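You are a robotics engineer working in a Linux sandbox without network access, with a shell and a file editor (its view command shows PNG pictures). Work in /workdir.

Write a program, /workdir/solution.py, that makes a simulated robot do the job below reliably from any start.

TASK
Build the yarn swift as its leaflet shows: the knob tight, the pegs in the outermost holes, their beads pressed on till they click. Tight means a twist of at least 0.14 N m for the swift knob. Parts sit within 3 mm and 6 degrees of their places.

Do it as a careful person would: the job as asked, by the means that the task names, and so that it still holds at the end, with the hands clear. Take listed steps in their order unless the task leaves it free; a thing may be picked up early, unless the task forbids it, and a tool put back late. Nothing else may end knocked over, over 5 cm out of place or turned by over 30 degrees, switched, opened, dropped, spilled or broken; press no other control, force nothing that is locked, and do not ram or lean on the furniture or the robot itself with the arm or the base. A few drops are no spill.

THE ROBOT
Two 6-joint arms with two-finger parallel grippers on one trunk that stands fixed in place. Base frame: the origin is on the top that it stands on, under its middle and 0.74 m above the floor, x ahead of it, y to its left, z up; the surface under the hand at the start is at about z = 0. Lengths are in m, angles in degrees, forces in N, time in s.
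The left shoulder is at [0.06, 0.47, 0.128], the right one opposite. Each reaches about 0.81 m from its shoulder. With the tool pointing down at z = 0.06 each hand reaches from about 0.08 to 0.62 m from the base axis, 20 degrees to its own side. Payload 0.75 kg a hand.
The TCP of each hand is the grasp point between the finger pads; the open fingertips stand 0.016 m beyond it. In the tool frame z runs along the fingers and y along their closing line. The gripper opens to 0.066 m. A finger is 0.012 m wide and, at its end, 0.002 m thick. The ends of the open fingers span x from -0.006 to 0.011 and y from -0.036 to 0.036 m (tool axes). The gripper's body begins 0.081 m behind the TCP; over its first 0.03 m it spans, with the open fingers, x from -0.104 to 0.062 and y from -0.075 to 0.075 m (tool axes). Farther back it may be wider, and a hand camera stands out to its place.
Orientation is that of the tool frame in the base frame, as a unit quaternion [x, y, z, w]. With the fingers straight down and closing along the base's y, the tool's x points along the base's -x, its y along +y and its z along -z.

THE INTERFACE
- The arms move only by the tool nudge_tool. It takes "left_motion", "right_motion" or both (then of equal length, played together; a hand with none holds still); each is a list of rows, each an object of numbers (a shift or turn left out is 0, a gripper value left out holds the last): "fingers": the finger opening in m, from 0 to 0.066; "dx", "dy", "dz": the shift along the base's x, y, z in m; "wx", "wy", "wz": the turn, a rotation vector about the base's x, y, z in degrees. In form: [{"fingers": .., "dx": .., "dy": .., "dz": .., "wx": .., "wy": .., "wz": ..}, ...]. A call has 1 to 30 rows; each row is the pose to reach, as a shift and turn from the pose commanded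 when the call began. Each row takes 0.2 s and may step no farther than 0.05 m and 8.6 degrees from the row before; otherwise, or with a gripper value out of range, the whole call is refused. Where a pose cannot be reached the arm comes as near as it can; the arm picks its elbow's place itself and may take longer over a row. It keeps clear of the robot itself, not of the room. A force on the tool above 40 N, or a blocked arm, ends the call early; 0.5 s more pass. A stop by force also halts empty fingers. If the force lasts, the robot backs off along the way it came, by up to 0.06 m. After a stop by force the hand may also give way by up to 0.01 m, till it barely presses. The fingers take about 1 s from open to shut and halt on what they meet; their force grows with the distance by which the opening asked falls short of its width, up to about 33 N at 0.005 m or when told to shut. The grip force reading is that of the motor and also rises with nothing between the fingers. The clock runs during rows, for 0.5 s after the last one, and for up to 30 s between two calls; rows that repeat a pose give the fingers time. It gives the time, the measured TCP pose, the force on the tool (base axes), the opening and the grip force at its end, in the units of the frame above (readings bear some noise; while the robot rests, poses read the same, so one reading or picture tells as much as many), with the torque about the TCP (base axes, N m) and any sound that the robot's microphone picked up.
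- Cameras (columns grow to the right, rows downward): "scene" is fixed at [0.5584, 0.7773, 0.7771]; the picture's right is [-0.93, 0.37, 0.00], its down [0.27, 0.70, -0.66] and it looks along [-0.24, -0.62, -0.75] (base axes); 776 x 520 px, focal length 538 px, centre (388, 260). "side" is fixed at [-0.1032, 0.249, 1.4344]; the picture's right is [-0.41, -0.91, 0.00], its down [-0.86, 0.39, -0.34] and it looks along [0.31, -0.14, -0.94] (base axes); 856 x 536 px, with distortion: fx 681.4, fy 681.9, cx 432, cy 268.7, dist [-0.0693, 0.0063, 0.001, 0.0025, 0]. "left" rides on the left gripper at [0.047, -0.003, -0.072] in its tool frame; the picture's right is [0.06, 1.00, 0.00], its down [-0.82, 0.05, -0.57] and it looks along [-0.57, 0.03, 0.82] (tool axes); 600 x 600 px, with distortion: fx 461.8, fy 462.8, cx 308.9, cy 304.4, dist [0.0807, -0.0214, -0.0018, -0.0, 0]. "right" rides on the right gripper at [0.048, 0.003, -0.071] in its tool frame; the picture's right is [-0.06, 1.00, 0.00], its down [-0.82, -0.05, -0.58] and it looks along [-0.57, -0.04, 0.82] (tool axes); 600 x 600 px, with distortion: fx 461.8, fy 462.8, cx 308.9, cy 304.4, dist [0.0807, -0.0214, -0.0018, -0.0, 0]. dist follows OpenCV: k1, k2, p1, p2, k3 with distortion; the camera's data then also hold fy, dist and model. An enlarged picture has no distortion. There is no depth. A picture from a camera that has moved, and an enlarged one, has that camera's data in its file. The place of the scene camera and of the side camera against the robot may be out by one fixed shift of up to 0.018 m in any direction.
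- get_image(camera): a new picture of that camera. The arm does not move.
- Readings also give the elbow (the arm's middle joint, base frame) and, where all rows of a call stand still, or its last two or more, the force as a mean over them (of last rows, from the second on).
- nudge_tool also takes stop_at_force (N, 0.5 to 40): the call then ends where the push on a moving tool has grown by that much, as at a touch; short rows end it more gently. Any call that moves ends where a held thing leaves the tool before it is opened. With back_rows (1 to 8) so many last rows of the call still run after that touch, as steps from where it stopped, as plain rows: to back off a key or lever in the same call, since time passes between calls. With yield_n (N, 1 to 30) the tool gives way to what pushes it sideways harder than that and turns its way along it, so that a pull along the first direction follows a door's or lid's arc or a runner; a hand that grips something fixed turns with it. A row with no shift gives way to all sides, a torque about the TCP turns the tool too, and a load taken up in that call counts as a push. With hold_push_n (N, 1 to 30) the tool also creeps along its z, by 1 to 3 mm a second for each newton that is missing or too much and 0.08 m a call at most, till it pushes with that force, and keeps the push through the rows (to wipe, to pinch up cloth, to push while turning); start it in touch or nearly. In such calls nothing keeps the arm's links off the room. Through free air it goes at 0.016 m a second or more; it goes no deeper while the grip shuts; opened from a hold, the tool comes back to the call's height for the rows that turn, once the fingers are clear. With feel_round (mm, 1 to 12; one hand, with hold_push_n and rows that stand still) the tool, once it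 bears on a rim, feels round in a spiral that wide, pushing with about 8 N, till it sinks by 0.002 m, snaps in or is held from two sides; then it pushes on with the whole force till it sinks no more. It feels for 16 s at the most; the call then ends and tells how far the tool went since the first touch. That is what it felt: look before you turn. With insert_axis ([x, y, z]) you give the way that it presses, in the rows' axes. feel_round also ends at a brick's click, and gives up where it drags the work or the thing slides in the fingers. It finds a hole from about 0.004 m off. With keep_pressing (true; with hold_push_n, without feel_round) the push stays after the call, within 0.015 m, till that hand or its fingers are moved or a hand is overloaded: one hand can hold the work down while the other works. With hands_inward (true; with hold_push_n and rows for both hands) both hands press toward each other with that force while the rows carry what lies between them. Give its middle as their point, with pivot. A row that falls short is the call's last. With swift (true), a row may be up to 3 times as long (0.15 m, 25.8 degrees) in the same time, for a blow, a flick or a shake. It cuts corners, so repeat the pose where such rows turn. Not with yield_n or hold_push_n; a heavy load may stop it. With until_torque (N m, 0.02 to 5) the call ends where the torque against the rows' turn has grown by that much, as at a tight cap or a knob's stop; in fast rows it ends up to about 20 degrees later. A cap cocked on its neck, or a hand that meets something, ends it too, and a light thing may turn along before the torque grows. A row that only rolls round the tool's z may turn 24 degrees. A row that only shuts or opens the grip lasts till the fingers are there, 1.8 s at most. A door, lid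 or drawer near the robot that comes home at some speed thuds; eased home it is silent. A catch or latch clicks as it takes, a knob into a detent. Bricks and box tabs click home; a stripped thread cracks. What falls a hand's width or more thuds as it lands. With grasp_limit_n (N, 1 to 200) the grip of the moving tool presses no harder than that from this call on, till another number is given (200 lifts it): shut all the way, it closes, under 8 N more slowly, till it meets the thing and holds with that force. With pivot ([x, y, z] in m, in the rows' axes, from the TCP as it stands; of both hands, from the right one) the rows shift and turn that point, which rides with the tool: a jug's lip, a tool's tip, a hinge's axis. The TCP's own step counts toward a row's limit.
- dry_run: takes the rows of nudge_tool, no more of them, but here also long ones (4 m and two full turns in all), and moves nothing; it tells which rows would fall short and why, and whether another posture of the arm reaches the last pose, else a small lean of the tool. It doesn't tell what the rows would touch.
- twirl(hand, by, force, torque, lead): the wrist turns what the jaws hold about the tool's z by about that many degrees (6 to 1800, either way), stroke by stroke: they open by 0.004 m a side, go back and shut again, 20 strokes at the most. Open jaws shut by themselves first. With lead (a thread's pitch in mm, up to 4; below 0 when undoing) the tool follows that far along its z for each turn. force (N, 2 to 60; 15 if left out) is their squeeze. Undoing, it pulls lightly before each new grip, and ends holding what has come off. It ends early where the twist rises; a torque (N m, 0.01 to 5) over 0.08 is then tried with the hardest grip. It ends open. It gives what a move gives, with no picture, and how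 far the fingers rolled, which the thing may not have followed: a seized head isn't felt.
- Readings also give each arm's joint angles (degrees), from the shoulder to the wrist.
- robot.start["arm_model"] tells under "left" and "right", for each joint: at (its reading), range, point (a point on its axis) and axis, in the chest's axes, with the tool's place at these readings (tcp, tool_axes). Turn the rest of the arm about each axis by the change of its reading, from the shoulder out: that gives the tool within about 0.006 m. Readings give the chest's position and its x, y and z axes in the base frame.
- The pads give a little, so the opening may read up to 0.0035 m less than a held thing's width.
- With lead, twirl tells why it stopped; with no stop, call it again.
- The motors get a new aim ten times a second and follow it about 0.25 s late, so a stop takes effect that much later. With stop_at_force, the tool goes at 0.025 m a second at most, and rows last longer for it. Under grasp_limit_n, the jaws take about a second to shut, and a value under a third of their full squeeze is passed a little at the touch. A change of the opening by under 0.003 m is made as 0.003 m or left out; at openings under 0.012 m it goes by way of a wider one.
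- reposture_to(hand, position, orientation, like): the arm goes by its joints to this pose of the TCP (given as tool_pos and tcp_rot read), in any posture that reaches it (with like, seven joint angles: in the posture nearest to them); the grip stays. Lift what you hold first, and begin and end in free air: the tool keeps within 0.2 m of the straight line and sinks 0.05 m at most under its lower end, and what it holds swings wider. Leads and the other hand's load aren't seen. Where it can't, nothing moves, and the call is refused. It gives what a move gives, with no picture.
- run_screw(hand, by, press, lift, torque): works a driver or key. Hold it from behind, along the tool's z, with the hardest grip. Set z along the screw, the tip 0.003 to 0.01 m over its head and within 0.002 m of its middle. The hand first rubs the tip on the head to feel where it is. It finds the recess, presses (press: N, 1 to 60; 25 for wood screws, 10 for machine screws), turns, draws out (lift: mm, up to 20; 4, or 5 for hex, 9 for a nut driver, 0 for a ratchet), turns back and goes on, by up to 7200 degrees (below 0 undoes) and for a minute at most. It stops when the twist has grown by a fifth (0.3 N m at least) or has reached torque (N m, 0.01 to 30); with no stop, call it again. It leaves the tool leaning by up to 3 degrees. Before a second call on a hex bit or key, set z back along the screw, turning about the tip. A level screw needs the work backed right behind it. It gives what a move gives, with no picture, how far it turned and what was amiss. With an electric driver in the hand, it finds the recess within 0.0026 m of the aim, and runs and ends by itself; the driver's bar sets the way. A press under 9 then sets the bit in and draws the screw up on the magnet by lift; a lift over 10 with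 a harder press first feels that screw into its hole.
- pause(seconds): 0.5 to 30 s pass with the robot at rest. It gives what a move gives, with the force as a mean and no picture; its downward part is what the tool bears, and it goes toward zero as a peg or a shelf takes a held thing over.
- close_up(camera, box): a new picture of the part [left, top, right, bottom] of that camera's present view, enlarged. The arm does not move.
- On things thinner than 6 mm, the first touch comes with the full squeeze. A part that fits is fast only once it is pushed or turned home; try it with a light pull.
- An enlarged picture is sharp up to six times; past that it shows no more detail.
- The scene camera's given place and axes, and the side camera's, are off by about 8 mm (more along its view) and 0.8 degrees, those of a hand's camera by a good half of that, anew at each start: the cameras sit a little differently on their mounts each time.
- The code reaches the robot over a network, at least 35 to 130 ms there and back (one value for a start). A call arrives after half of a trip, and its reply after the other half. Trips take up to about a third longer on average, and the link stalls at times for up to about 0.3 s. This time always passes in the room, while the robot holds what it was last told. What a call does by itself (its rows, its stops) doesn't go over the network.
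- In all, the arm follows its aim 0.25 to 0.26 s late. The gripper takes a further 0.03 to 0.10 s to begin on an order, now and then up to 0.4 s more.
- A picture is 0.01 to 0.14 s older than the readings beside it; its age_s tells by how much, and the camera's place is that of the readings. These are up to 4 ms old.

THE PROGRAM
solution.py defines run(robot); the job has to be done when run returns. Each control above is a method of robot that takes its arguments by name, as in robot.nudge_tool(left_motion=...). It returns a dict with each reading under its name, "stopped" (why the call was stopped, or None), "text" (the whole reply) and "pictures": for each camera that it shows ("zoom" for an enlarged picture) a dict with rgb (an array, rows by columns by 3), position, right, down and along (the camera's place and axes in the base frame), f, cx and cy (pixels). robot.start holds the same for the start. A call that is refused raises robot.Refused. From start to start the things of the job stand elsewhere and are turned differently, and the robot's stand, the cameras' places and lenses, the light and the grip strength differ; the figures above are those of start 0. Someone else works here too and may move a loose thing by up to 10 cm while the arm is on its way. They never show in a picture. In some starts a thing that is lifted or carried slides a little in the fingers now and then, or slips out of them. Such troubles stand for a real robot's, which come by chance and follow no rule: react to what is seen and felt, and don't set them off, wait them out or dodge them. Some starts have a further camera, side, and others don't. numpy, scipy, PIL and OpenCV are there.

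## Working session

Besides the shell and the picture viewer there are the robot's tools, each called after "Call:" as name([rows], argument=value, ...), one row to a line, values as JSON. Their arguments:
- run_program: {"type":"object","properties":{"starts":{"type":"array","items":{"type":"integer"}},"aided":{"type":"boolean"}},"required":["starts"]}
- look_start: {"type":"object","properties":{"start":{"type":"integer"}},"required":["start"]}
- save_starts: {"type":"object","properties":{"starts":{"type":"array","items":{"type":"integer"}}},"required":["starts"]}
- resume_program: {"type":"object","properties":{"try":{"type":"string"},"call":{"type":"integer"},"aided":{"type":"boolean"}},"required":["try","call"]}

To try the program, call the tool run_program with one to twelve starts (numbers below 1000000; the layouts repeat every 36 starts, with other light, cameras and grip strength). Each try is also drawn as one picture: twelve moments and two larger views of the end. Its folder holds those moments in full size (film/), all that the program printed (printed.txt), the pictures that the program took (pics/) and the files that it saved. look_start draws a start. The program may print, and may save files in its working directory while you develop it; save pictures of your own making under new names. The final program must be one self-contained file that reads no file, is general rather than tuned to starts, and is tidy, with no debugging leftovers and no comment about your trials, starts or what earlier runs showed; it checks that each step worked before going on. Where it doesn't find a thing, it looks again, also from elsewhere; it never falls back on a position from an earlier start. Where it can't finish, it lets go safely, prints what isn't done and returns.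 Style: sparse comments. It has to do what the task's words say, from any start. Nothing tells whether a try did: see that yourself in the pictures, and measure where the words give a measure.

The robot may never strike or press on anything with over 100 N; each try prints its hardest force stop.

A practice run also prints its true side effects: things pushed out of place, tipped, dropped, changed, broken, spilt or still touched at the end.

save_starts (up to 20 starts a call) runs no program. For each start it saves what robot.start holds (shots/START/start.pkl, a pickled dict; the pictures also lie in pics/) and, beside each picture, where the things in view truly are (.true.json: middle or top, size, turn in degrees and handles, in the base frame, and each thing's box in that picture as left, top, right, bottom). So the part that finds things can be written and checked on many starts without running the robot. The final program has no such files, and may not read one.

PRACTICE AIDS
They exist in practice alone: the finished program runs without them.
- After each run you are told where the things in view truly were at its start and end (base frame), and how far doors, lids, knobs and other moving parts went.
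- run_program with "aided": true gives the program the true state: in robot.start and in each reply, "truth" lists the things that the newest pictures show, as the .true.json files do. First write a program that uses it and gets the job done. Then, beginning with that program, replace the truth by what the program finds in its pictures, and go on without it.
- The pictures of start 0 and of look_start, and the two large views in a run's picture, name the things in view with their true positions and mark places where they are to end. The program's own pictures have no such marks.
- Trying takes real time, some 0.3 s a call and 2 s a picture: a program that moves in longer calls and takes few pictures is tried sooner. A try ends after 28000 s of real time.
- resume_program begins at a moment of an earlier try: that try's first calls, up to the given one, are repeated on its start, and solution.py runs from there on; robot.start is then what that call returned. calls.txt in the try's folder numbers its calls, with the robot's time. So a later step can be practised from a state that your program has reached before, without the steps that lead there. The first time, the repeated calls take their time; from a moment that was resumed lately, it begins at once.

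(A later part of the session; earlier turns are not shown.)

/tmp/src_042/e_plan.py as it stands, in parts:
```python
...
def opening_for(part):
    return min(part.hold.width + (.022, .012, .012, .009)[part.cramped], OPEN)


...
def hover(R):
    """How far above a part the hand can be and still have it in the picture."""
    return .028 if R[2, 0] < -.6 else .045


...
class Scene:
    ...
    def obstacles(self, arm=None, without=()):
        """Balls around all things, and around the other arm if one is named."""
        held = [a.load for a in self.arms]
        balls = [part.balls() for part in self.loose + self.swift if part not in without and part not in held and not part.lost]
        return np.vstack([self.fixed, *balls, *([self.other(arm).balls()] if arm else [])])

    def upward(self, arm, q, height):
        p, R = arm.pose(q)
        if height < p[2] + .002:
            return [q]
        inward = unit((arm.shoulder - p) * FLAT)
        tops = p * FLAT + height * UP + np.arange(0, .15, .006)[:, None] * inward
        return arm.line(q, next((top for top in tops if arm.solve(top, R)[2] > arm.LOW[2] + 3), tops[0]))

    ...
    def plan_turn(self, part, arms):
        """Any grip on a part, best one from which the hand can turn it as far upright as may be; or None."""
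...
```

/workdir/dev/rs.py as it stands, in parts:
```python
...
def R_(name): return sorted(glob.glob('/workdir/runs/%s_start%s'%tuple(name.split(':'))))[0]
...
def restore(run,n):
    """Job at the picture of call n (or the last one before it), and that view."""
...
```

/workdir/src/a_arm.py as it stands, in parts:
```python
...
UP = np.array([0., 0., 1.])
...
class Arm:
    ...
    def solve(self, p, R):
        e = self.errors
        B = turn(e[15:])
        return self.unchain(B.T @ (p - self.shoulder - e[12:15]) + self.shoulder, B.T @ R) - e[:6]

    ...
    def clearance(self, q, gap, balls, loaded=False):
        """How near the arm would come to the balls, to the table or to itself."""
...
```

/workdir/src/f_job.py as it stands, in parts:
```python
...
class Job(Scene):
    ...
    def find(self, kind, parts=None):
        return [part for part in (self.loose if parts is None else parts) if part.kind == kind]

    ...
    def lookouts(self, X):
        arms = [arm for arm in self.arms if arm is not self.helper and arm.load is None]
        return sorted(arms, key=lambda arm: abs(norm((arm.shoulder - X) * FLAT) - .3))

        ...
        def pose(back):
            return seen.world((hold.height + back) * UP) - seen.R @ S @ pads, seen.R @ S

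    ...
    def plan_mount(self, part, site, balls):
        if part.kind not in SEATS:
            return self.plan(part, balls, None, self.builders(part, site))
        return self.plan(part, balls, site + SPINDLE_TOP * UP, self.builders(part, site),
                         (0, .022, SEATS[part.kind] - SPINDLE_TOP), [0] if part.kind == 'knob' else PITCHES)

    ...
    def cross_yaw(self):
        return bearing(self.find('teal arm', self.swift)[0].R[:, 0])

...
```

Call:
run_program(starts=[46,47,48,49,50,51,52,53,54,55,56,57], aided=true)

```text
start 46: the program ran to its end; ended at 615 s after 375 calls; force stops 5, the hardest at 40 N; side effects: none; picture: runs/044_start46/film.png
truly, at the start (base frame, m): swift foot middle [0.252, 0.116, 0.059], turned 63.0 degrees; turned column middle [0.243, -0.016, 0.025], turned 38.0 degrees; bearing ring middle [0.282, -0.259, 0.005], turned 175.0 degrees; brass collar middle [0.146, -0.203, 0.005], turned -26.0 degrees; teal swift arm middle [0.261, 0.268, 0.008], turned 5.0 degrees; orange swift arm middle [0.448, 0.417, 0.008], turned 20.0 degrees; swift peg middle [0.464, 0.027, 0.054], turned -86.0 degrees; swift peg middle [0.467, -0.022, 0.054], turned -86.0 degrees; swift peg middle [0.47, -0.072, 0.054], turned -86.0 degrees; swift peg middle [0.474, -0.122, 0.054], turned -86.0 degrees; swift knob middle [0.25, -0.111, 0.01], turned -84.0 degrees; peg bead middle [0.388, 0.159, 0.012], turned 100.0 degrees; peg bead middle [0.382, -0.089, 0.012], turned 105.0 degrees; peg bead middle [0.17, -0.364, 0.012], turned 113.0 degrees; peg bead middle [0.374, -0.227, 0.012], turned 155.0 degrees; peg holder middle [0.469, -0.047, 0.01], turned -86.0 degrees
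truly, at the end (base frame, m): swift foot middle [0.313, -0.051, 0.059], turned -17.0 degrees; turned column middle [0.313, -0.051, 0.047], turned 6.0 degrees; bearing ring middle [0.313, -0.051, 0.077], turned 161.0 degrees; brass collar middle [0.313, -0.051, 0.102], turned -43.0 degrees; teal swift arm middle [0.314, -0.051, 0.089], turned -90.0 degrees; orange swift arm middle [0.314, -0.051, 0.089], turned -179.0 degrees; swift peg middle [0.464, 0.027, 0.054], turned -86.0 degrees; swift peg middle [0.467, -0.023, 0.054], turned -89.0 degrees; swift peg middle [0.47, -0.073, 0.054], turned -85.0 degrees; swift peg middle [0.474, -0.122, 0.054], turned -86.0 degrees; swift knob middle [0.313, -0.051, 0.124], turned 52.0 degrees; peg bead middle [0.388, 0.159, 0.012], turned 100.0 degrees; peg bead middle [0.462, -0.237, 0.012], turned 83.0 degrees; peg bead middle [0.17, -0.364, 0.012], turned 113.0 degrees; peg bead middle [0.374, -0.227, 0.012], turned 155.0 degrees; yellow round brick middle [0.216, 0.603, 0.012], turned -86.0 degrees
Stopped, as the foot was not found. Not done: mount the knob, tighten the knob, set the pegs, press on the beads, check the pegs.
cpu 59 s, 375 calls, 6 mounted ['236 the swift is not where it was tb=', '242 the right arm was stopped: stopped in row 5 ', '249 the right arm was stopped: stopped in row 4 ', '256 the right arm was stopped: stopped in row 4 ', '263 the right arm was stopped: stopped in row 6 ', '270 the right arm was stopped: stopped in row 6 ', '367 the foot was not found tb=']

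start 47: the program ran to its end; ended at 1164 s after 817 calls; force stops 0; side effects: none; picture: runs/044_start47/film.png
truly, at the start (base frame, m): swift foot middle [0.323, 0.058, 0.059], turned -10.0 degrees; turned column middle [0.137, 0.141, 0.025], turned 68.0 degrees; bearing ring middle [0.163, -0.161, 0.005], turned 78.0 degrees; brass collar middle [0.194, -0.015, 0.005], turned -41.0 degrees; teal swift arm middle [0.157, 0.282, 0.008], turned 173.0 degrees; orange swift arm middle [0.543, 0.336, 0.008], turned 2.0 degrees; swift peg middle [0.436, -0.1, 0.054], turned -94.0 degrees; swift peg middle [0.432, -0.15, 0.054], turned -94.0 degrees; swift peg middle [0.428, -0.2, 0.054], turned -94.0 degrees; swift peg middle [0.424, -0.25, 0.054], turned -94.0 degrees; swift knob middle [0.047, -0.199, 0.01], turned -36.0 degrees; peg bead middle [0.328, -0.143, 0.012], turned -12.0 degrees; peg bead middle [0.34, 0.17, 0.012], turned -67.0 degrees; peg bead middle [0.212, 0.124, 0.012], turned -52.0 degrees; peg bead middle [0.324, -0.312, 0.012], turned -19.0 degrees; peg holder middle [0.43, -0.175, 0.01], turned -94.0 degrees
truly, at the end (base frame, m): swift foot middle [0.287, 0.012, 0.059], turned -24.0 degrees; turned column middle [0.287, 0.012, 0.047], turned 49.0 degrees; bearing ring middle [0.287, 0.012, 0.077], turned 32.0 degrees; brass collar middle [0.287, 0.012, 0.102], turned 170.0 degrees; teal swift arm middle [0.287, 0.012, 0.089], turned 1.0 degrees; orange swift arm middle [0.287, 0.012, 0.089], turned 91.0 degrees; swift peg middle [0.286, 0.162, 0.131], turned -45.0 degrees; swift peg middle [0.137, 0.011, 0.131], turned 138.0 degrees; swift peg middle [0.289, -0.138, 0.131], turned -127.0 degrees; swift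 peg middle [0.437, 0.014, 0.131], turned 3.0 degrees; swift knob middle [0.287, 0.012, 0.117], turned 97.0 degrees; peg bead middle [0.437, 0.014, 0.179], turned 74.0 degrees; peg bead middle [0.137, 0.011, 0.179], turned 8.0 degrees; peg bead middle [0.286, 0.162, 0.179], turned -77.0 degrees; peg bead middle [0.289, -0.138, 0.179], turned 4.0 degrees; yellow round brick middle [0.216, 0.603, 0.012], turned -86.0 degrees
cpu 105 s, 817 calls, 15 mounted ['506 the bead would not go on tb=', '592 the bead would not go on tb=', '628 the bead would not go on tb=']

start 48: the program ran to its end; ended at 2288 s after 1081 calls; force stops 0; side effects: none; picture: runs/044_start48/film.png
truly, at the start (base frame, m): swift foot middle [0.325, 0.065, 0.059], turned -101.0 degrees; turned column middle [0.19, 0.205, 0.025], turned -30.0 degrees; bearing ring middle [0.224, -0.051, 0.005], turned 171.0 degrees; brass collar middle [0.276, -0.197, 0.005], turned 73.0 degrees; teal swift arm middle [0.498, 0.274, 0.008], turned -19.0 degrees; orange swift arm middle [0.354, 0.44, 0.008], turned -8.0 degrees; swift peg middle [0.373, -0.103, 0.054], turned -72.0 degrees; swift peg middle [0.389, -0.15, 0.054], turned -72.0 degrees; swift peg middle [0.404, -0.198, 0.054], turned -72.0 degrees; swift peg middle [0.42, -0.245, 0.054], turned -72.0 degrees; swift knob middle [0.217, -0.3, 0.01], turned 36.0 degrees; peg bead middle [0.168, 0.083, 0.012], turned 119.0 degrees; peg bead middle [0.46, 0.142, 0.012], turned -174.0 degrees; peg bead middle [0.276, -0.262, 0.012], turned 86.0 degrees; peg bead middle [0.105, -0.267, 0.012], turned 25.0 degrees; peg holder middle [0.397, -0.174, 0.01], turned -72.0 degrees
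truly, at the end (base frame, m): swift foot middle [0.248, 0.028, 0.059], turned -117.0 degrees; turned column middle [0.248, 0.028, 0.047], turned -42.0 degrees; bearing ring middle [0.249, 0.028, 0.077], turned 59.0 degrees; brass collar middle [0.248, 0.028, 0.102], turned 178.0 degrees; teal swift arm middle [0.249, 0.028, 0.089], turned 89.0 degrees; orange swift arm middle [0.249, 0.028, 0.089], turned -1.0 degrees; swift peg middle [0.247, -0.122, 0.131], turned -76.0 degrees; swift peg middle [0.399, 0.025, 0.131], turned -29.0 degrees; swift peg middle [0.251, 0.178, 0.131], turned 50.0 degrees; swift peg middle [0.099, 0.031, 0.13], turned -165.0 degrees; swift knob middle [0.248, 0.028, 0.117], turned -135.0 degrees; peg bead middle [0.251, 0.178, 0.179], turned 107.0 degrees; peg bead middle [0.399, 0.025, 0.179], turned 92.0 degrees; peg bead middle [0.098, 0.031, 0.179], turned -1.0 degrees; peg bead middle [0.247, -0.122, 0.179], turned 6.0 degrees; yellow round brick middle [0.216, 0.603, 0.012], turned -86.0 degrees
cpu 702 s, 1081 calls, 15 mounted ['135 the ring was not gripped tb=', '611 the peg was not found tb=']

start 49: the program ran to its end; ended at 958 s after 676 calls; force stops 0; side effects: none; picture: runs/044_start49/film.png
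truly, at the start (base frame, m): swift foot middle [0.274, -0.023, 0.059], turned -89.0 degrees; turned column middle [0.089, -0.245, 0.025], turned -19.0 degrees; bearing ring middle [0.391, 0.038, 0.005], turned -66.0 degrees; brass collar middle [0.273, -0.123, 0.005], turned -90.0 degrees; teal swift arm middle [0.213, 0.168, 0.008], turned 26.0 degrees; orange swift arm middle [0.3, 0.297, 0.008], turned -178.0 degrees; swift peg middle [0.417, -0.189, 0.054], turned -130.0 degrees; swift peg middle [0.385, -0.227, 0.054], turned -130.0 degrees; swift peg middle [0.353, -0.266, 0.054], turned -130.0 degrees; swift peg middle [0.321, -0.304, 0.054], turned -130.0 degrees; swift knob middle [0.401, -0.469, 0.01], turned 2.0 degrees; peg bead middle [0.201, -0.343, 0.012], turned -175.0 degrees; peg bead middle [0.143, -0.161, 0.012], turned 60.0 degrees; peg bead middle [0.214, -0.194, 0.012], turned -119.0 degrees; peg bead middle [0.55, -0.348, 0.012], turned 122.0 degrees; black two-by-two sloped brick middle [0.348, 0.491, 0.012], turned 89.0 degrees
truly, at the end (base frame, m): swift foot middle [0.272, 0.0, 0.059], turned -92.0 degrees; turned column middle [0.272, 0.0, 0.047], turned -52.0 degrees; bearing ring middle [0.272, 0.0, 0.077], turned 155.0 degrees; brass collar middle [0.272, 0.0, 0.102], turned 114.0 degrees; teal swift arm middle [0.272, 0.0, 0.089], turned 180.0 degrees; orange swift arm middle [0.272, 0.0, 0.089], turned -90.0 degrees; swift peg middle [0.272, 0.15, 0.131], turned -45.0 degrees; swift peg middle [0.122, 0.0, 0.131], turned 135.0 degrees; swift peg middle [0.272, -0.15, 0.131], turned -133.0 degrees; swift peg middle [0.422, 0.0, 0.131], turned -25.0 degrees; swift knob middle [0.272, 0.0, 0.117], turned -147.0 degrees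; peg bead middle [0.122, 0.0, 0.179], turned 89.0 degrees; peg bead middle [0.272, 0.15, 0.179], turned -126.0 degrees; peg bead middle [0.422, 0.0, 0.179], turned -32.0 degrees; peg bead middle [0.272, -0.15, 0.179], turned 162.0 degrees; yellow round brick middle [0.216, 0.503, 0.012], turned -86.0 degrees
cpu 83 s, 676 calls, 15 mounted []

start 50: the program ran to its end; ended at 979 s after 682 calls; force stops 0; side effects: none; picture: runs/044_start50/film.png
truly, at the start (base frame, m): swift foot middle [0.379, 0.124, 0.059], turned 76.0 degrees; turned column middle [0.194, 0.056, 0.025], turned 0.0 degrees; bearing ring middle [0.282, -0.275, 0.005], turned 92.0 degrees; brass collar middle [0.464, -0.173, 0.005], turned 130.0 degrees; teal swift arm middle [0.299, 0.279, 0.008], turned -7.0 degrees; orange swift arm middle [0.509, 0.37, 0.008], turned 171.0 degrees; swift peg middle [0.388, -0.033, 0.054], turned -98.0 degrees; swift peg middle [0.381, -0.083, 0.054], turned -98.0 degrees; swift peg middle [0.374, -0.132, 0.054], turned -98.0 degrees; swift peg middle [0.367, -0.182, 0.054], turned -98.0 degrees; swift knob middle [0.464, -0.09, 0.01], turned -11.0 degrees; peg bead middle [0.461, -0.299, 0.012], turned 96.0 degrees; peg bead middle [0.255, 0.035, 0.012], turned 58.0 degrees; peg bead middle [0.273, -0.209, 0.012], turned 119.0 degrees; peg bead middle [0.28, -0.34, 0.012], turned 137.0 degrees; peg holder middle [0.378, -0.107, 0.01], turned -98.0 degrees
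truly, at the end (base frame, m): swift foot middle [0.219, 0.033, 0.059], turned 74.0 degrees; turned column middle [0.219, 0.034, 0.047], turned -47.0 degrees; bearing ring middle [0.219, 0.034, 0.077], turned -19.0 degrees; brass collar middle [0.219, 0.034, 0.102], turned -41.0 degrees; teal swift arm middle [0.22, 0.033, 0.089], turned 90.0 degrees; orange swift arm middle [0.22, 0.034, 0.089], turned 179.0 degrees; swift peg middle [0.221, 0.183, 0.131], turned 44.0 degrees; swift peg middle [0.07, 0.036, 0.131], turned 133.0 degrees; swift peg middle [0.219, -0.116, 0.131], turned -133.0 degrees; swift peg middle [0.37, 0.032, 0.131], turned -15.0 degrees; swift knob middle [0.219, 0.033, 0.117], turned -150.0 degrees; peg bead middle [0.219, -0.116, 0.179], turned 135.0 degrees; peg bead middle [0.37, 0.032, 0.179], turned 103.0 degrees; peg bead middle [0.221, 0.183, 0.179], turned -82.0 degrees; peg bead middle [0.07, 0.036, 0.179], turned 72.0 degrees; yellow round brick middle [0.216, 0.603, 0.012], turned -86.0 degrees
cpu 84 s, 682 calls, 15 mounted []

start 51: the program ran to its end; ended at 1113 s after 753 calls; force stops 0; side effects: none; picture: runs/044_start51/film.png
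truly, at the start (base frame, m): swift foot middle [0.156, 0.046, 0.059], turned 115.0 degrees; turned column middle [0.376, -0.057, 0.025], turned 2.0 degrees; bearing ring middle [0.075, -0.338, 0.005], turned -78.0 degrees; brass collar middle [0.217, -0.204, 0.005], turned 1.0 degrees; teal swift arm middle [0.1, 0.212, 0.008], turned -1.0 degrees; orange swift arm middle [0.366, 0.409, 0.008], turned 174.0 degrees; swift peg middle [0.31, -0.075, 0.054], turned -90.0 degrees; swift peg middle [0.31, -0.125, 0.054], turned -90.0 degrees; swift peg middle [0.31, -0.175, 0.054], turned -90.0 degrees; swift peg middle [0.31, -0.225, 0.054], turned -90.0 degrees; swift knob middle [0.285, -0.379, 0.01], turned 123.0 degrees; peg bead middle [0.376, 0.017, 0.012], turned -145.0 degrees; peg bead middle [0.2, -0.094, 0.012], turned 155.0 degrees; peg bead middle [0.24, -0.152, 0.012], turned -54.0 degrees; peg bead middle [0.142, -0.208, 0.012], turned -110.0 degrees; white two-by-two brick middle [0.316, 0.555, 0.012], turned 87.0 degrees
truly, at the end (base frame, m): swift foot middle [0.222, 0.034, 0.059], turned 113.0 degrees; turned column middle [0.222, 0.035, 0.047], turned -130.0 degrees; bearing ring middle [0.222, 0.035, 0.077], turned -92.0 degrees; brass collar middle [0.222, 0.035, 0.102], turned -90.0 degrees; teal swift arm middle [0.222, 0.035, 0.089], turned -180.0 degrees; orange swift arm middle [0.222, 0.035, 0.089], turned -90.0 degrees; swift peg middle [0.22, 0.185, 0.131], turned 68.0 degrees; swift peg middle [0.072, 0.034, 0.131], turned 105.0 degrees; swift peg middle [0.223, -0.115, 0.131], turned -134.0 degrees; swift peg middle [0.372, 0.036, 0.131], turned -15.0 degrees; swift knob middle [0.222, 0.034, 0.117], turned -45.0 degrees;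 peg bead middle [0.072, 0.034, 0.179], turned -53.0 degrees; peg bead middle [0.372, 0.036, 0.179], turned -123.0 degrees; peg bead middle [0.223, -0.115, 0.179], turned -58.0 degrees; peg bead middle [0.22, 0.185, 0.179], turned 27.0 degrees; white two-by-two brick middle [0.316, 0.555, 0.012], turned 87.0 degrees
cpu 103 s, 753 calls, 15 mounted ['674 the cross was not gripped tb=']

start 52: the program ran to its end; ended at 967 s after 676 calls; force stops 0; side effects: none; picture: runs/044_start52/film.png
truly, at the start (base frame, m): swift foot middle [0.194, 0.03, 0.059], turned 50.0 degrees; turned column middle [0.341, 0.023, 0.025], turned -12.0 degrees; bearing ring middle [0.263, -0.33, 0.005], turned -62.0 degrees; brass collar middle [0.235, -0.214, 0.005], turned -156.0 degrees; teal swift arm middle [0.296, 0.179, 0.008], turned 0.0 degrees; orange swift arm middle [0.261, 0.295, 0.008], turned 8.0 degrees; swift peg middle [0.412, -0.17, 0.054], turned -91.0 degrees; swift peg middle [0.412, -0.22, 0.054], turned -91.0 degrees; swift peg middle [0.411, -0.27, 0.054], turned -91.0 degrees; swift peg middle [0.41, -0.32, 0.054], turned -91.0 degrees; swift knob middle [0.409, -0.009, 0.01], turned 4.0 degrees; peg bead middle [0.466, -0.077, 0.012], turned -69.0 degrees; peg bead middle [0.324, -0.25, 0.012], turned -93.0 degrees; peg bead middle [0.188, -0.388, 0.012], turned -51.0 degrees; peg bead middle [0.253, -0.157, 0.012], turned 56.0 degrees; white two-by-two brick middle [0.416, 0.455, 0.012], turned 87.0 degrees
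truly, at the end (base frame, m): swift foot middle [0.248, 0.009, 0.059], turned 62.0 degrees; turned column middle [0.248, 0.009, 0.047], turned -87.0 degrees; bearing ring middle [0.248, 0.01, 0.077], turned -120.0 degrees; brass collar middle [0.248, 0.009, 0.102], turned 57.0 degrees; teal swift arm middle [0.248, 0.01, 0.089], turned -179.0 degrees; orange swift arm middle [0.249, 0.009, 0.089], turned 91.0 degrees; swift peg middle [0.247, 0.159, 0.131], turned 52.0 degrees; swift peg middle [0.098, 0.008, 0.131], turned 136.0 degrees; swift peg middle [0.25, -0.141, 0.131], turned -135.0 degrees; swift peg middle [0.399, 0.011, 0.131], turned 15.0 degrees; swift knob middle [0.248, 0.009, 0.117], turned 115.0 degrees; peg bead middle [0.399, 0.011, 0.179], turned -1.0 degrees; peg bead middle [0.098, 0.008, 0.179], turned -144.0 degrees; peg bead middle [0.25, -0.141, 0.179], turned -102.0 degrees; peg bead middle [0.247, 0.159, 0.179], turned -122.0 degrees; yellow round brick middle [0.216, 0.503, 0.012], turned -86.0 degrees
cpu 89 s, 676 calls, 15 mounted []

start 53: the program ran to its end; ended at 490 s after 296 calls; force stops 0; side effects: none; picture: runs/044_start53/film.png
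truly, at the start (base frame, m): swift foot middle [0.262, 0.111, 0.059], turned -88.0 degrees; turned column middle [0.086, 0.014, 0.025], turned 137.0 degrees; bearing ring middle [0.178, -0.359, 0.005], turned 49.0 degrees; brass collar middle [0.209, -0.26, 0.005], turned 31.0 degrees; teal swift arm middle [0.248, 0.266, 0.008], turned 15.0 degrees; orange swift arm middle [0.289, 0.353, 0.008], turned 0.0 degrees; swift peg middle [0.338, -0.068, 0.054], turned -71.0 degrees; swift peg middle [0.353, -0.116, 0.054], turned -71.0 degrees; swift peg middle [0.369, -0.163, 0.054], turned -71.0 degrees; swift peg middle [0.385, -0.21, 0.054], turned -71.0 degrees; swift knob middle [0.106, -0.215, 0.01], turned -47.0 degrees; peg bead middle [0.381, 0.146, 0.012], turned 107.0 degrees; peg bead middle [0.206, -0.094, 0.012], turned 171.0 degrees; peg bead middle [0.368, 0.033, 0.012], turned -166.0 degrees; peg bead middle [0.21, -0.013, 0.012], turned 85.0 degrees; yarn swift leaflet middle [0.545, 0.062, 0.133], turned -93.0 degrees
truly, at the end (base frame, m): swift foot middle [0.223, 0.083, 0.059], turned -93.0 degrees; turned column middle [0.223, 0.083, 0.047], turned 76.0 degrees; bearing ring middle [0.223, 0.083, 0.077], turned -41.0 degrees; brass collar middle [0.222, 0.083, 0.102], turned 45.0 degrees; teal swift arm middle [0.222, 0.084, 0.089], turned -15.0 degrees; orange swift arm middle [0.223, 0.083, 0.089], turned -105.0 degrees; swift peg middle [0.338, -0.068, 0.054], turned -71.0 degrees; swift peg middle [0.353, -0.116, 0.054], turned -71.0 degrees; swift peg middle [0.369, -0.163, 0.054], turned -71.0 degrees; swift peg middle [0.385, -0.21, 0.054], turned -71.0 degrees; swift knob middle [-0.02, 0.119, 0.01], turned -68.0 degrees; peg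 bead middle [0.264, -0.202, 0.012], turned 140.0 degrees; peg bead middle [0.202, -0.14, 0.012], turned 172.0 degrees; peg bead middle [0.303, -0.279, 0.012], turned 162.0 degrees; peg bead middle [0.102, -0.102, 0.012], turned 70.0 degrees; black two-by-two sloped brick middle [0.298, 0.591, 0.012], turned 89.0 degrees
Stopped, as no clear way for the left arm. Not done: mount the knob, tighten the knob, set the pegs, press on the beads, check the pegs.
cpu 138 s, 296 calls, 6 mounted ['240 no clear way for the left arm tb=', '248 no clear way for the left arm tb=', '256 no clear way for the left arm tb=', '264 no clear way for the left arm tb=', '272 no clear way for the left arm tb=', '280 no clear way for the left arm tb=', '288 no clear way for the left arm tb=']

start 54: the program ran to its end; ended at 1126 s after 761 calls; force stops 1, the hardest at 41 N; side effects: none; picture: runs/044_start54/film.png
truly, at the start (base frame, m): swift foot middle [0.41, 0.042, 0.059], turned 85.0 degrees; turned column middle [0.048, -0.193, 0.025], turned -156.0 degrees; bearing ring middle [0.294, 0.041, 0.005], turned 167.0 degrees; brass collar middle [0.16, 0.002, 0.005], turned -52.0 degrees; teal swift arm middle [0.247, 0.208, 0.008], turned 13.0 degrees; orange swift arm middle [0.426, 0.426, 0.008], turned -30.0 degrees; swift peg middle [0.415, -0.071, 0.054], turned -86.0 degrees; swift peg middle [0.418, -0.121, 0.054], turned -86.0 degrees; swift peg middle [0.421, -0.171, 0.054], turned -86.0 degrees; swift peg middle [0.425, -0.22, 0.054], turned -86.0 degrees; swift knob middle [0.392, -0.3, 0.01], turned -176.0 degrees; peg bead middle [0.25, -0.12, 0.012], turned 173.0 degrees; peg bead middle [0.071, -0.283, 0.012], turned -102.0 degrees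; peg bead middle [0.297, -0.283, 0.012], turned 120.0 degrees; peg bead middle [0.235, 0.1, 0.012], turned -158.0 degrees; peg holder middle [0.42, -0.146, 0.01], turned -86.0 degrees
truly, at the end (base frame, m): swift foot middle [0.227, -0.007, 0.059], turned 117.0 degrees; turned column middle [0.228, -0.007, 0.047], turned 170.0 degrees; bearing ring middle [0.228, -0.006, 0.077], turned 135.0 degrees; brass collar middle [0.227, -0.006, 0.102], turned -74.0 degrees; teal swift arm middle [0.228, -0.007, 0.089], turned -90.0 degrees; orange swift arm middle [0.228, -0.006, 0.089], turned 180.0 degrees; swift peg middle [0.227, -0.156, 0.131], turned 135.0 degrees; swift peg middle [0.378, -0.007, 0.131], turned -47.0 degrees; swift peg middle [0.229, 0.143, 0.131], turned 50.0 degrees; swift peg middle [0.078, -0.005, 0.131], turned -165.0 degrees; swift knob middle [0.227, -0.007, 0.117], turned -7.0 degrees; peg bead middle [0.078, -0.005, 0.179], turned 78.0 degrees; peg bead middle [0.227, -0.156, 0.179], turned -137.0 degrees; peg bead middle [0.378, -0.007, 0.179], turned -124.0 degrees; peg bead middle [0.229, 0.143, 0.179], turned 125.0 degrees; yellow round brick middle [0.216, 0.603, 0.012], turned -86.0 degrees
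cpu 93 s, 761 calls, 15 mounted ['551 the right arm was stopped: stopped in row 3 ']

start 55: the program ran to its end; ended at 1028 s after 692 calls; force stops 0; side effects: none; picture: runs/044_start55/film.png
truly, at the start (base frame, m): swift foot middle [0.414, 0.114, 0.059], turned -91.0 degrees; turned column middle [0.331, -0.103, 0.025], turned 4.0 degrees; bearing ring middle [0.256, -0.054, 0.005], turned -91.0 degrees; brass collar middle [0.026, -0.085, 0.005], turned -49.0 degrees; teal swift arm middle [0.187, 0.112, 0.008], turned -87.0 degrees; orange swift arm middle [0.38, 0.333, 0.008], turned 7.0 degrees; swift peg middle [0.443, -0.072, 0.054], turned -87.0 degrees; swift peg middle [0.446, -0.121, 0.054], turned -87.0 degrees; swift peg middle [0.449, -0.171, 0.054], turned -87.0 degrees; swift peg middle [0.451, -0.221, 0.054], turned -87.0 degrees; swift knob middle [0.341, -0.188, 0.01], turned -127.0 degrees; peg bead middle [0.26, -0.166, 0.012], turned 109.0 degrees; peg bead middle [0.192, -0.235, 0.012], turned -4.0 degrees; peg bead middle [0.38, -0.041, 0.012], turned -111.0 degrees; peg bead middle [0.122, -0.338, 0.012], turned -140.0 degrees; peg holder middle [0.447, -0.146, 0.01], turned -87.0 degrees
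truly, at the end (base frame, m): swift foot middle [0.285, 0.029, 0.059], turned -79.0 degrees; turned column middle [0.285, 0.029, 0.047], turned 45.0 degrees; bearing ring middle [0.285, 0.029, 0.077], turned 159.0 degrees; brass collar middle [0.285, 0.029, 0.102], turned 39.0 degrees; teal swift arm middle [0.285, 0.029, 0.089], turned 179.0 degrees; orange swift arm middle [0.285, 0.029, 0.089], turned 89.0 degrees; swift peg middle [0.287, 0.179, 0.131], turned 44.0 degrees; swift peg middle [0.135, 0.032, 0.131], turned 134.0 degrees; swift peg middle [0.282, -0.121, 0.131], turned -137.0 degrees; swift peg middle [0.435, 0.027, 0.131], turned 14.0 degrees; swift knob middle [0.285, 0.029, 0.117], turned -143.0 degrees; peg bead middle [0.435, 0.027, 0.179], turned -95.0 degrees; peg bead middle [0.135, 0.032, 0.179], turned -128.0 degrees; peg bead middle [0.287, 0.179, 0.179], turned 89.0 degrees; peg bead middle [0.282, -0.121, 0.179], turned 142.0 degrees; yellow round brick middle [0.216, 0.603, 0.012], turned -86.0 degrees
cpu 97 s, 692 calls, 15 mounted []

start 56: the program ran to its end; ended at 1138 s after 766 calls; force stops 0; side effects: none; picture: runs/044_start56/film.png
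truly, at the start (base frame, m): swift foot middle [0.269, -0.057, 0.059], turned -95.0 degrees; turned column middle [0.42, 0.081, 0.025], turned -28.0 degrees; bearing ring middle [0.227, -0.238, 0.005], turned 142.0 degrees; brass collar middle [0.289, -0.253, 0.005], turned -11.0 degrees; teal swift arm middle [0.205, 0.107, 0.008], turned -10.0 degrees; orange swift arm middle [0.168, 0.29, 0.008], turned 175.0 degrees; swift peg middle [0.396, -0.131, 0.054], turned -86.0 degrees; swift peg middle [0.4, -0.18, 0.054], turned -86.0 degrees; swift peg middle [0.404, -0.23, 0.054], turned -86.0 degrees; swift peg middle [0.408, -0.28, 0.054], turned -86.0 degrees; swift knob middle [0.241, -0.407, 0.01], turned -49.0 degrees; peg bead middle [0.4, -0.051, 0.012], turned 155.0 degrees; peg bead middle [0.437, -0.343, 0.012], turned -131.0 degrees; peg bead middle [0.276, -0.464, 0.012], turned -75.0 degrees; peg bead middle [0.31, -0.297, 0.012], turned 177.0 degrees; black two-by-two sloped brick middle [0.348, 0.491, 0.012], turned 89.0 degrees
truly, at the end (base frame, m): swift foot middle [0.251, -0.018, 0.059], turned -98.0 degrees; turned column middle [0.25, -0.018, 0.047], turned -84.0 degrees; bearing ring middle [0.251, -0.018, 0.077], turned 121.0 degrees; brass collar middle [0.25, -0.018, 0.102], turned 84.0 degrees; teal swift arm middle [0.251, -0.018, 0.089], turned -1.0 degrees; orange swift arm middle [0.251, -0.018, 0.089], turned -91.0 degrees; swift peg middle [0.253, 0.132, 0.131], turned 46.0 degrees; swift peg middle [0.101, -0.015, 0.131], turned 58.0 degrees; swift peg middle [0.249, -0.168, 0.131], turned 134.0 degrees; swift peg middle [0.401, -0.02, 0.131], turned -74.0 degrees; swift knob middle [0.251, -0.018, 0.117], turned 177.0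 degrees; peg bead middle [0.101, -0.015, 0.179], turned -108.0 degrees; peg bead middle [0.253, 0.132, 0.179], turned -121.0 degrees; peg bead middle [0.249, -0.168, 0.179], turned -17.0 degrees; peg bead middle [0.401, -0.02, 0.179], turned -72.0 degrees; yellow round brick middle [0.216, 0.503, 0.012], turned -86.0 degrees
cpu 91 s, 766 calls, 15 mounted ['527 the bead would not go on tb=', '619 the bead would not go on tb=']

start 57: the program ran to its end; ended at 1087 s after 693 calls; force stops 0; side effects: none; picture: runs/044_start57/film.png
truly, at the start (base frame, m): swift foot middle [0.435, 0.132, 0.059], turned -90.0 degrees; turned column middle [0.126, -0.269, 0.025], turned -60.0 degrees; bearing ring middle [0.225, 0.135, 0.005], turned -155.0 degrees; brass collar middle [0.296, 0.139, 0.005], turned -15.0 degrees; teal swift arm middle [0.237, 0.261, 0.008], turned 0.0 degrees; orange swift arm middle [0.271, 0.347, 0.008], turned 1.0 degrees; swift peg middle [0.281, -0.03, 0.054], turned -96.0 degrees; swift peg middle [0.276, -0.079, 0.054], turned -96.0 degrees; swift peg middle [0.27, -0.129, 0.054], turned -96.0 degrees; swift peg middle [0.265, -0.179, 0.054], turned -96.0 degrees; swift knob middle [0.045, -0.128, 0.01], turned -36.0 degrees; peg bead middle [0.336, 0.187, 0.012], turned -153.0 degrees; peg bead middle [0.262, 0.034, 0.012], turned 12.0 degrees; peg bead middle [0.411, -0.06, 0.012], turned -113.0 degrees; peg bead middle [0.389, -0.366, 0.012], turned 44.0 degrees; peg holder middle [0.273, -0.104, 0.01], turned -96.0 degrees
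truly, at the end (base frame, m): swift foot middle [0.172, 0.124, 0.059], turned -79.0 degrees; turned column middle [0.172, 0.124, 0.047], turned -73.0 degrees; bearing ring middle [0.172, 0.125, 0.077], turned 21.0 degrees; brass collar middle [0.172, 0.125, 0.102], turned -156.0 degrees; teal swift arm middle [0.172, 0.124, 0.089], turned 179.0 degrees; orange swift arm middle [0.172, 0.124, 0.089], turned 89.0 degrees; swift peg middle [0.175, 0.274, 0.131], turned 44.0 degrees; swift peg middle [0.022, 0.127, 0.131], turned 134.0 degrees; swift peg middle [0.17, -0.026, 0.13], turned -136.0 degrees; swift peg middle [0.322, 0.122, 0.131], turned -30.0 degrees; swift knob middle [0.172, 0.124, 0.117], turned 150.0 degrees; peg bead middle [0.022, 0.127, 0.179], turned -158.0 degrees; peg bead middle [0.175, 0.274, 0.179], turned 169.0 degrees; peg bead middle [0.322, 0.122, 0.179], turned -14.0 degrees; peg bead middle [0.17, -0.026, 0.179], turned 88.0 degrees; yellow round brick middle [0.216, 0.603, 0.012], turned -86.0 degrees
cpu 90 s, 693 calls, 15 mounted []
```

```bash
cd /workdir; awk '$1>=208 && $1<=275' runs/044_start46/trace.txt | cut -c1-210; echo; grep "site\|away\|put \|FAILED\|found" runs/044_start53/trace.txt | cut -c1-170 | head -30
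```

```text
208 308s load collar [246.6,10.6,98.5] err[-2.4,-2.4,1.0] tilt0/0.1 r g22.4 F[6.6,14.6,4.8] off[1.1,-0.3,17.0] met=0.74 moved=[-0.1,0.0,0.1]
208 308s track foot [247.1,10.7,0.0] err[-1.9,-2.3,0.0] tilt0/0.0 yaw-50.1 tilt1.8 (-50,0) met=0.67
208 308s down collar [246.6,10.6,98.5] miss=[-0.6,0.0,1.5]
212 312s track foot [246.7,10.9,0.0] err[-2.3,-2.1,0.0] tilt0/0.0 yaw-50.3 tilt1.7 (-50,0) met=0.73
212 312s seated collar [246.5,10.3,98.7] err[-2.5,-2.7,1.2] tilt0/0.0 met=0.89 d=[-0.3,-0.5,1.7]
214 315s confirm knob [179.5,-280.5,-0.0] err[-3.5,-1.5,0.0] tilt0/0.0 score=0.48 both=[0.5]
217 319s over knob [179.5,-280.5,-0.0] r g55.2 F[-0.9,0.0,-3.3] cost0.5 pitch0 miss=[-0.1,0.1,0.0]
219 320s load knob [180.3,-279.5,0.3] err[-2.7,-0.5,0.3] tilt0/0.0 r g32.5 F[-0.5,0.8,-0.2] off[0.0,0.2,19.1] met=0.35 moved=[-1.3,-0.2,-0.3]
223 330s load knob [248.0,10.3,141.1] err[-0.0,-0.7,2.1] tilt1/0.2 r g32.2 F[5.1,12.0,2.7] off[-1.3,0.0,18.7] met=0.45 moved=[-1.1,1.5,-0.1]
223 330s track foot [247.2,10.6,0.0] err[-1.8,-2.4,0.0] tilt0/0.0 yaw-50.0 tilt0.7 (-50,0) met=0.90
225 333s aim knob [248.0,10.3,141.1] r g32.2 F[-0.3,0.7,3.6] miss=[-0.3,0.0,4.9] X=[247.2,10.6,117.7]
233 345s in knob [248.0,10.3,141.1] r g32.2 F[-1.4,-1.2,-1.2] miss=[-3.9,0.5,-2.1] x=[7.0,7.1]
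234 345s load knob [243.7,11.4,115.8] err[-0.0,-0.4,1.8] tilt0/1.8 r g32.2 F[-1.4,-1.2,-1.2] off[-2.4,1.5,18.6] met=0.43 moved=[0.5,-0.1,-0.2]
234 345s track foot [247.2,10.9,0.0] err[3.2,-1.1,0.0] tilt0/0.0 yaw-45.6 tilt0.7 (-45,0) met=0.87
234 345s down knob [243.7,11.4,115.8] miss=[3.5,-0.5,1.2]
236 347s load knob [246.3,6.5,129.6] err[-0.7,-1.1,1.6] tilt2/2.0 r g32.2 F[-3.3,-11.1,-16.7] off[-1.9,1.4,18.4] met=0.41 moved=[-0.7,0.2,0.2]
236 347s track foot [246.8,10.8,0.0] err[-1.2,3.8,-14.0] tilt1/0.0 yaw-45.9 tilt3.2 (-46,1) met=0.25
236 347s track foot [242.2,7.2,0.0] err[-5.8,0.2,-14.0] tilt1/0.0 yaw-45.6 tilt3.2 (-46,1) met=0.38
236 347s FAILED the swift is not where it was tb=
242 ['run', 'follow', 'drive', 'park']  stopped in row 5 (right hand): the force on the tool passed its limit at 40 N (the readings are from
242 354s FAILED the right arm was stopped: stopped in row 5 (right hand): the force on the tool passed its limit at 40 N (the readings are from after the stop); the c tb=
249 ['run', 'follow', 'drive', 'park']  stopped in row 4 (right hand): the force on the tool passed its limit at 40 N (the readings are from
249 362s FAILED the right arm was stopped: stopped in row 4 (right hand): the force on the tool passed its limit at 40 N (the readings are from after the stop); the c tb=
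256 ['run', 'follow', 'drive', 'park']  stopped in row 4 (right hand): the force on the tool passed its limit at 40 N (the readings are from
256 369s FAILED the right arm was stopped: stopped in row 4 (right hand): the force on the tool passed its limit at 40 N (the readings are from after the stop); the c tb=
263 ['run', 'follow', 'drive', 'park']  stopped in row 6 (right hand): the force on the tool passed its limit at 40 N (the readings are from
263 376s FAILED the right arm was stopped: stopped in row 6 (right hand): the force on the tool passed its limit at 40 N (the readings are from after the stop); the c tb=
270 ['run', 'follow', 'drive', 'park']  stopped in row 6 (right hand): the force on the tool passed its limit at 40 N (the readings are from
270 384s FAILED the right arm was stopped: stopped in row 6 (right hand): the force on the tool passed its limit at 40 N (the readings are from after the stop); the c tb=

44 63s site foot [262.5,111.6,0.0] site=[232.5,91.6,0.0]
44 63s away knob [103.5,-213.4,0.0] spot=[-20.0,120.0,0.0]
58 107s put knob [-20.3,120.8,-0.0] l g31.6 F[1.2,7.9,9.3] tilt=0 cost=1.32 miss=[-0.4,0.7,-0.0] pitch=29.76
61 109s site foot [262.5,111.6,0.0] site=[232.5,91.6,0.0]
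61 109s away bead [204.3,-92.7,0.0] spot=[200.0,-140.0,0.0]
73 129s put bead [200.1,-141.1,0.1] r g24.9 F[-3.9,-8.2,5.1] tilt=0 cost=0.21 miss=[0.2,-1.0,0.1] pitch=0.04
76 131s site foot [262.5,111.6,0.0] site=[232.5,91.6,0.0]
76 131s away bead [209.4,-11.6,0.0] spot=[100.0,-100.0,0.0]
87 146s put bead [99.7,-100.5,0.2] r g25.0 F[0.1,-3.6,3.5] tilt=0 cost=0.27 miss=[-0.3,-0.4,0.2] pitch=0.23
90 148s site foot [262.5,111.6,0.0] site=[232.5,91.6,0.0]
90 148s away bead [381.4,145.4,0.0] spot=[260.0,-200.0,0.0]
101 172s put bead [260.1,-198.8,2.6] l g24.0 F[0.3,-3.7,4.1] tilt=0 cost=0.70 miss=[0.1,1.1,1.6] pitch=39.40
104 174s site foot [262.5,111.6,0.0] site=[232.5,91.6,0.0]
104 174s away bead [367.4,32.8,0.0] spot=[300.0,-280.0,0.0]
116 200s put bead [299.4,-280.5,0.5] r g24.8 F[-1.8,-1.7,3.8] tilt=0 cost=0.33 miss=[-0.4,-0.4,-0.5] pitch=9.40
119 202s site foot [262.5,111.6,0.0] site=[232.5,91.6,0.0]
133 224s site foot [222.6,84.5,0.0] site=[222.6,84.5,0.0]
240 370s FAILED no clear way for the left arm tb=
248 389s FAILED no clear way for the left arm tb=
256 406s FAILED no clear way for the left arm tb=
264 422s FAILED no clear way for the left arm tb=
272 438s FAILED no clear way for the left arm tb=
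280 455s FAILED no clear way for the left arm tb=
288 471s FAILED no clear way for the left arm tb=
```

View /workdir/runs/044_start46/film.png

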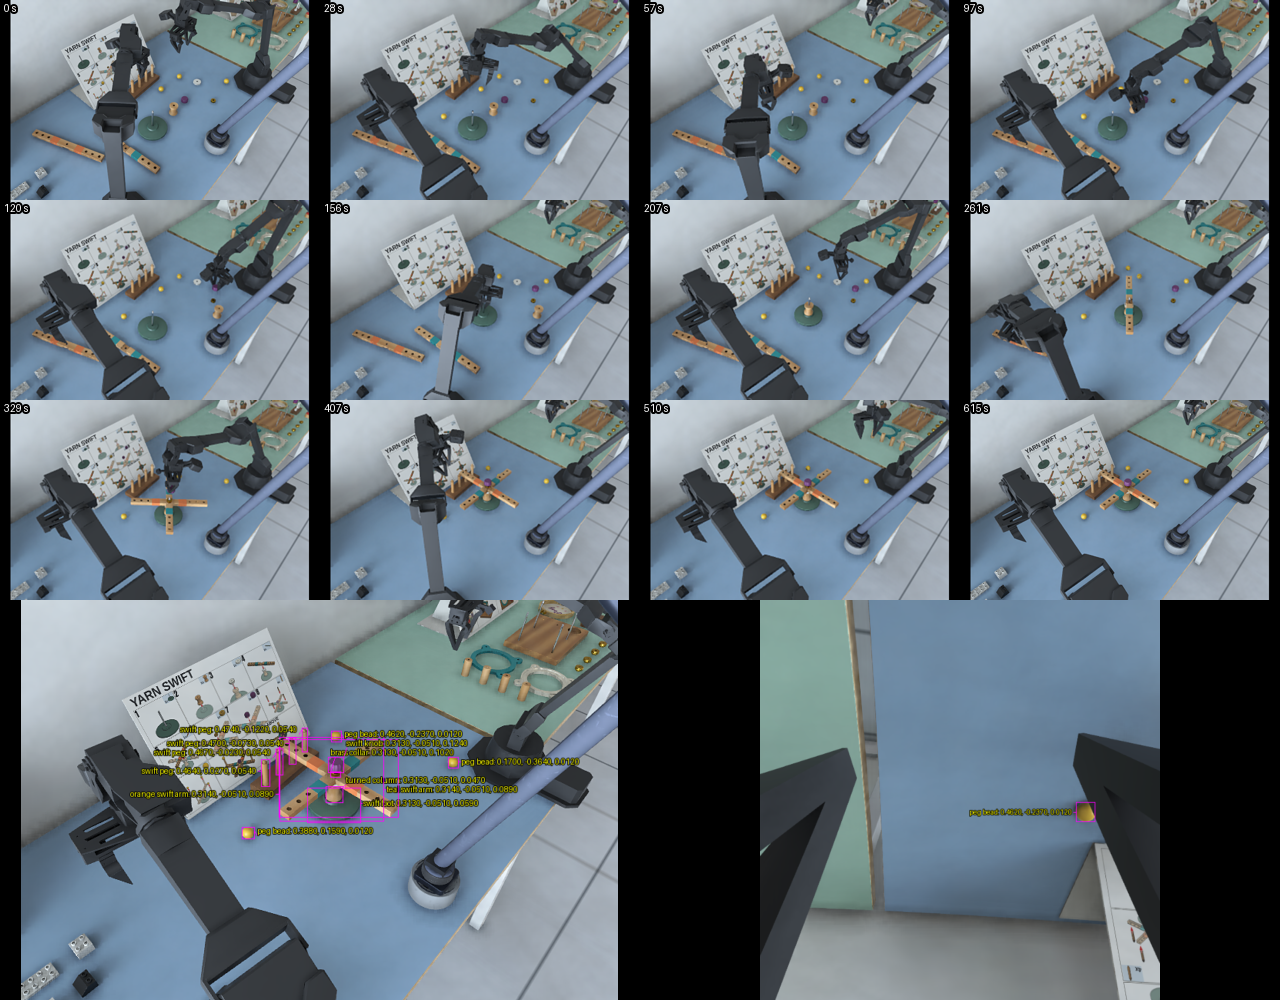

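```bash
cd /workdir && grep -h " pull " runs/04[24]_*/trace.txt | sed 's/.*rose=//' | awk -F, '{printf "%s ",$3}'; echo; grep -h " \(in\|out\) knob" runs/04[24]_*/trace.txt | sed 's/.*miss=//; s/ x=.*//' | tr '\n' ' '; echo; grep -h -B1 " track.*\| aim knob" runs/04[24]_*/trace.txt | grep "load knob .*,1[34][0-9]\.[0-9]\] err" | sed 's/.*err//; s/ tilt.*met=/ /; s/ moved.*//' | tr '\n' ' '; echo; awk '$1>=222 && $1<=242' runs/044_start53/trace.txt | cut -c1-150
cat > dev/t1.py <<'E'
from rs import *
J,v=restore(R_('044:53'),239)
k=J.find('knob')[0]; print(k.p,J.cross_yaw())
for c in range(4):
    k.cramped=c
    pl=J.plan_mount(k,J.foot.p,J.obstacles(without=[k]))
    print(c,pl and (pl.cost,pl.arm.name,pl.arm.solve(pl.p,pl.R)))
k.cramped=0
pl=J.plan_mount(k,J.foot.p,J.obstacles(without=[k])) or J.plan_turn(k,J.lookouts(k.p)); a=pl.arm
g=a.solve(pl.p+hover(pl.R)*UP,pl.R)
B=J.obstacles(a)
for h in np.arange(.06,.37,.03):
    u=J.upward(a,g,h); print(round(h,2),a.pose(u[-1])[0],u[-1],round(a.clearance(u[-1],opening_for(k),B),4))
E
cd dev; python3 t1.py
```

```text
0.1] 0.2] -0.0] -0.0] 0.0] 0.1] 0.1] 0.0] 0.0] 0.0] 0.0] 0.8] 0.1] 0.1] -0.1] 0.1] 0.1] 0.0] 0.1] 0.1] 0.1] -0.0] 
[0.6,0.9,-2.4] [0.9,-0.2,-2.4] [0.7,0.3,-2.1] [1.0,0.9,-2.3] [0.7,0.1,-2.3] [0.2,-0.9,-2.9] [0.5,0.2,-2.0] [0.8,0.7,-2.6] [0.2,0.1,-2.5] [0.6,0.1,-2.3] [0.8,0.2,-2.3] [0.5,0.7,-2.2] [-3.9,0.5,-2.1] [0.8,0.2,-2.2] [0.7,0.4,-2.4] [0.3,1.3,-3.3] [1.6,0.5,-2.6] [0.5,0.9,-2.2] [-0.8,-0.8,-2.6] [0.2,-0.5,-1.7] [1.2,-0.1,-1.9] [-0.5,0.8,-2.1] [0.0,-0.2,-2.6] [1.6,0.7,-2.9] [-0.5,0.1,-2.6] 
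[-3.9,3.0,1.5] 0.47 [-5.4,-2.4,1.7] 0.39 [3.3,3.9,0.8] 0.37 [0.2,3.5,0.7] 0.46 [-1.4,2.3,1.4] 0.46 [-3.8,-2.6,0.8] 0.43 [-1.5,-0.4,1.7] 0.56 [3.6,2.1,0.7] 0.40 [-0.5,-0.5,1.1] 0.38 [-0.1,1.2,1.5] 0.44 [3.2,3.6,0.9] 0.48 [3.7,0.4,1.4] 0.45 [-0.0,-0.7,2.1] 0.45 [1.7,-2.1,0.7] 0.44 [-2.1,3.3,1.3] 0.52 [5.5,4.5,-0.3] 0.43 [2.2,1.1,0.9] 0.43 [1.7,1.1,0.9] 0.44 [-2.8,-1.4,1.2] 0.48 [-1.5,2.6,1.5] 0.46 [-0.8,3.3,1.7] 0.45 [-1.8,2.5,1.0] 0.51 [-3.0,-0.3,0.9] 0.39 [-2.1,0.0,0.4] 0.47 [2.1,-0.9,1.3] 0.39 
223 345s load collar [205.7,-260.1,1.2] err[-3.3,-0.1,0.7] tilt0/0.0 r g22.8 F[-3.0,-3.3,0.7] off[3.1,-1.1,17.5] met=0.74 moved=[0.6,0.4,-1.3]
226 351s load collar [223.0,83.3,141.4] err[-0.0,0.3,-0.1] tilt0/0.1 r g22.8 F[-0.6,-4.5,-0.9] off[3.6,-0.7,16.2] met=0.69 moved=[-0.5,0.2,0.3]
226 351s track foot [222.6,83.8,0.0] err[-0.4,0.8,0.0] tilt0/0.0 yaw-15.0 tilt0.9 (-15,0) met=0.77
231 357s aim collar [223.0,83.3,141.4] r g22.8 F[-1.4,-5.6,-5.3] miss=[0.6,-0.8,1.2] X=[222.6,83.8,117.7]
233 360s in collar [223.0,83.3,141.4] r g22.8 F[-2.5,-12.5,-0.9] miss=[0.5,-0.6,-4.9] x=[-2.6,-9.5]
234 361s lower collar [223.0,83.3,141.4] r g22.8 F[4.9,17.6,4.1] miss=[-0.2,-0.2,-0.1]
235 361s load collar [222.6,83.9,96.5] err[0.6,0.9,-1.0] tilt0/0.3 r g22.8 F[4.9,17.6,4.1] off[3.1,-0.5,16.5] met=0.63 moved=[-0.3,-0.1,0.5]
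235 361s track foot [222.8,83.8,0.0] err[-0.2,0.8,0.0] tilt0/0.0 yaw-15.0 tilt0.4 (-15,0) met=0.82
235 361s down collar [222.6,83.9,96.5] miss=[-0.1,0.2,-0.5]
239 365s track foot [222.7,83.6,0.0] err[-0.3,0.6,0.0] tilt0/0.0 yaw-14.9 tilt0.9 (-15,0) met=0.81
239 365s seated collar [222.7,83.7,96.8] err[0.7,0.7,-0.7] tilt0/0.0 met=0.86 d=[0.0,0.1,-0.2]
240 370s FAILED no clear way for the left arm tb=
[-0.0205  0.1218 -0.    ] -14.988973243316423
0 (np.float64(0.759628838445098), 'left', array([-101.728 ,   12.7256,  116.5594,   -1.2472,   52.1202,   30.8183]))
1 (np.float64(0.6895611195813256), 'left', array([-101.728 ,   12.7256,  116.5594,   -1.2472,   52.1202,   30.8183]))
2 (np.float64(0.6895611195813256), 'left', array([-101.728 ,   12.7256,  116.5594,   -1.2472,   52.1202,   30.8183]))
3 (np.float64(0.5321608400769093), 'left', array([-101.728 ,   12.7256,  116.5594,   -1.2472,   52.1202,   30.8183]))
0.06 [-0.0205  0.1218  0.064 ] [-101.7686    7.79    113.2737   -1.2864   60.3416   30.8465] 0.0247
0.09 [-0.0205  0.1218  0.09  ] [-101.7921    5.4486  110.8092   -1.3029   65.1476   30.8579] 0.0258
0.12 [-0.0205  0.1218  0.12  ] [-101.8192    3.2308  107.4589   -1.3174   70.7157   30.8679] 0.0277
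0.15 [-0.0205  0.1218  0.15  ] [-101.8463    1.541   103.5659   -1.3278   76.2986   30.8754] 0.0263
0.18 [-0.0205  0.1218  0.18  ] [-101.8734    0.3854   99.1192   -1.3345   81.9009   30.8813] 0.023
0.21 [-0.0205  0.1218  0.21  ] [-101.9005   -0.2282   94.0904   -1.338    87.5434   30.8864] 0.0196
0.24 [-0.0205  0.1218  0.24  ] [-101.9276   -0.2842   88.4251   -1.3383   93.2647   30.8916] 0.0163
0.27 [-0.0205  0.1218  0.27  ] [-101.9547    0.2499   82.0285   -1.3352   99.1272   30.8979] 0.013
0.3 [-0.0205  0.1218  0.3   ] [-101.9819    1.4398   74.7358   -1.3282  105.2301   30.9066] 0.0097
0.33 [-0.0205  0.1218  0.33  ] [-102.009     3.4176   66.2466   -1.3159  111.7416   30.9199] 0.0065
0.36 [-0.0205  0.1218  0.36  ] [-102.0361    6.4752   55.9384   -1.2954  118.9922   30.9422] 0.0032
```

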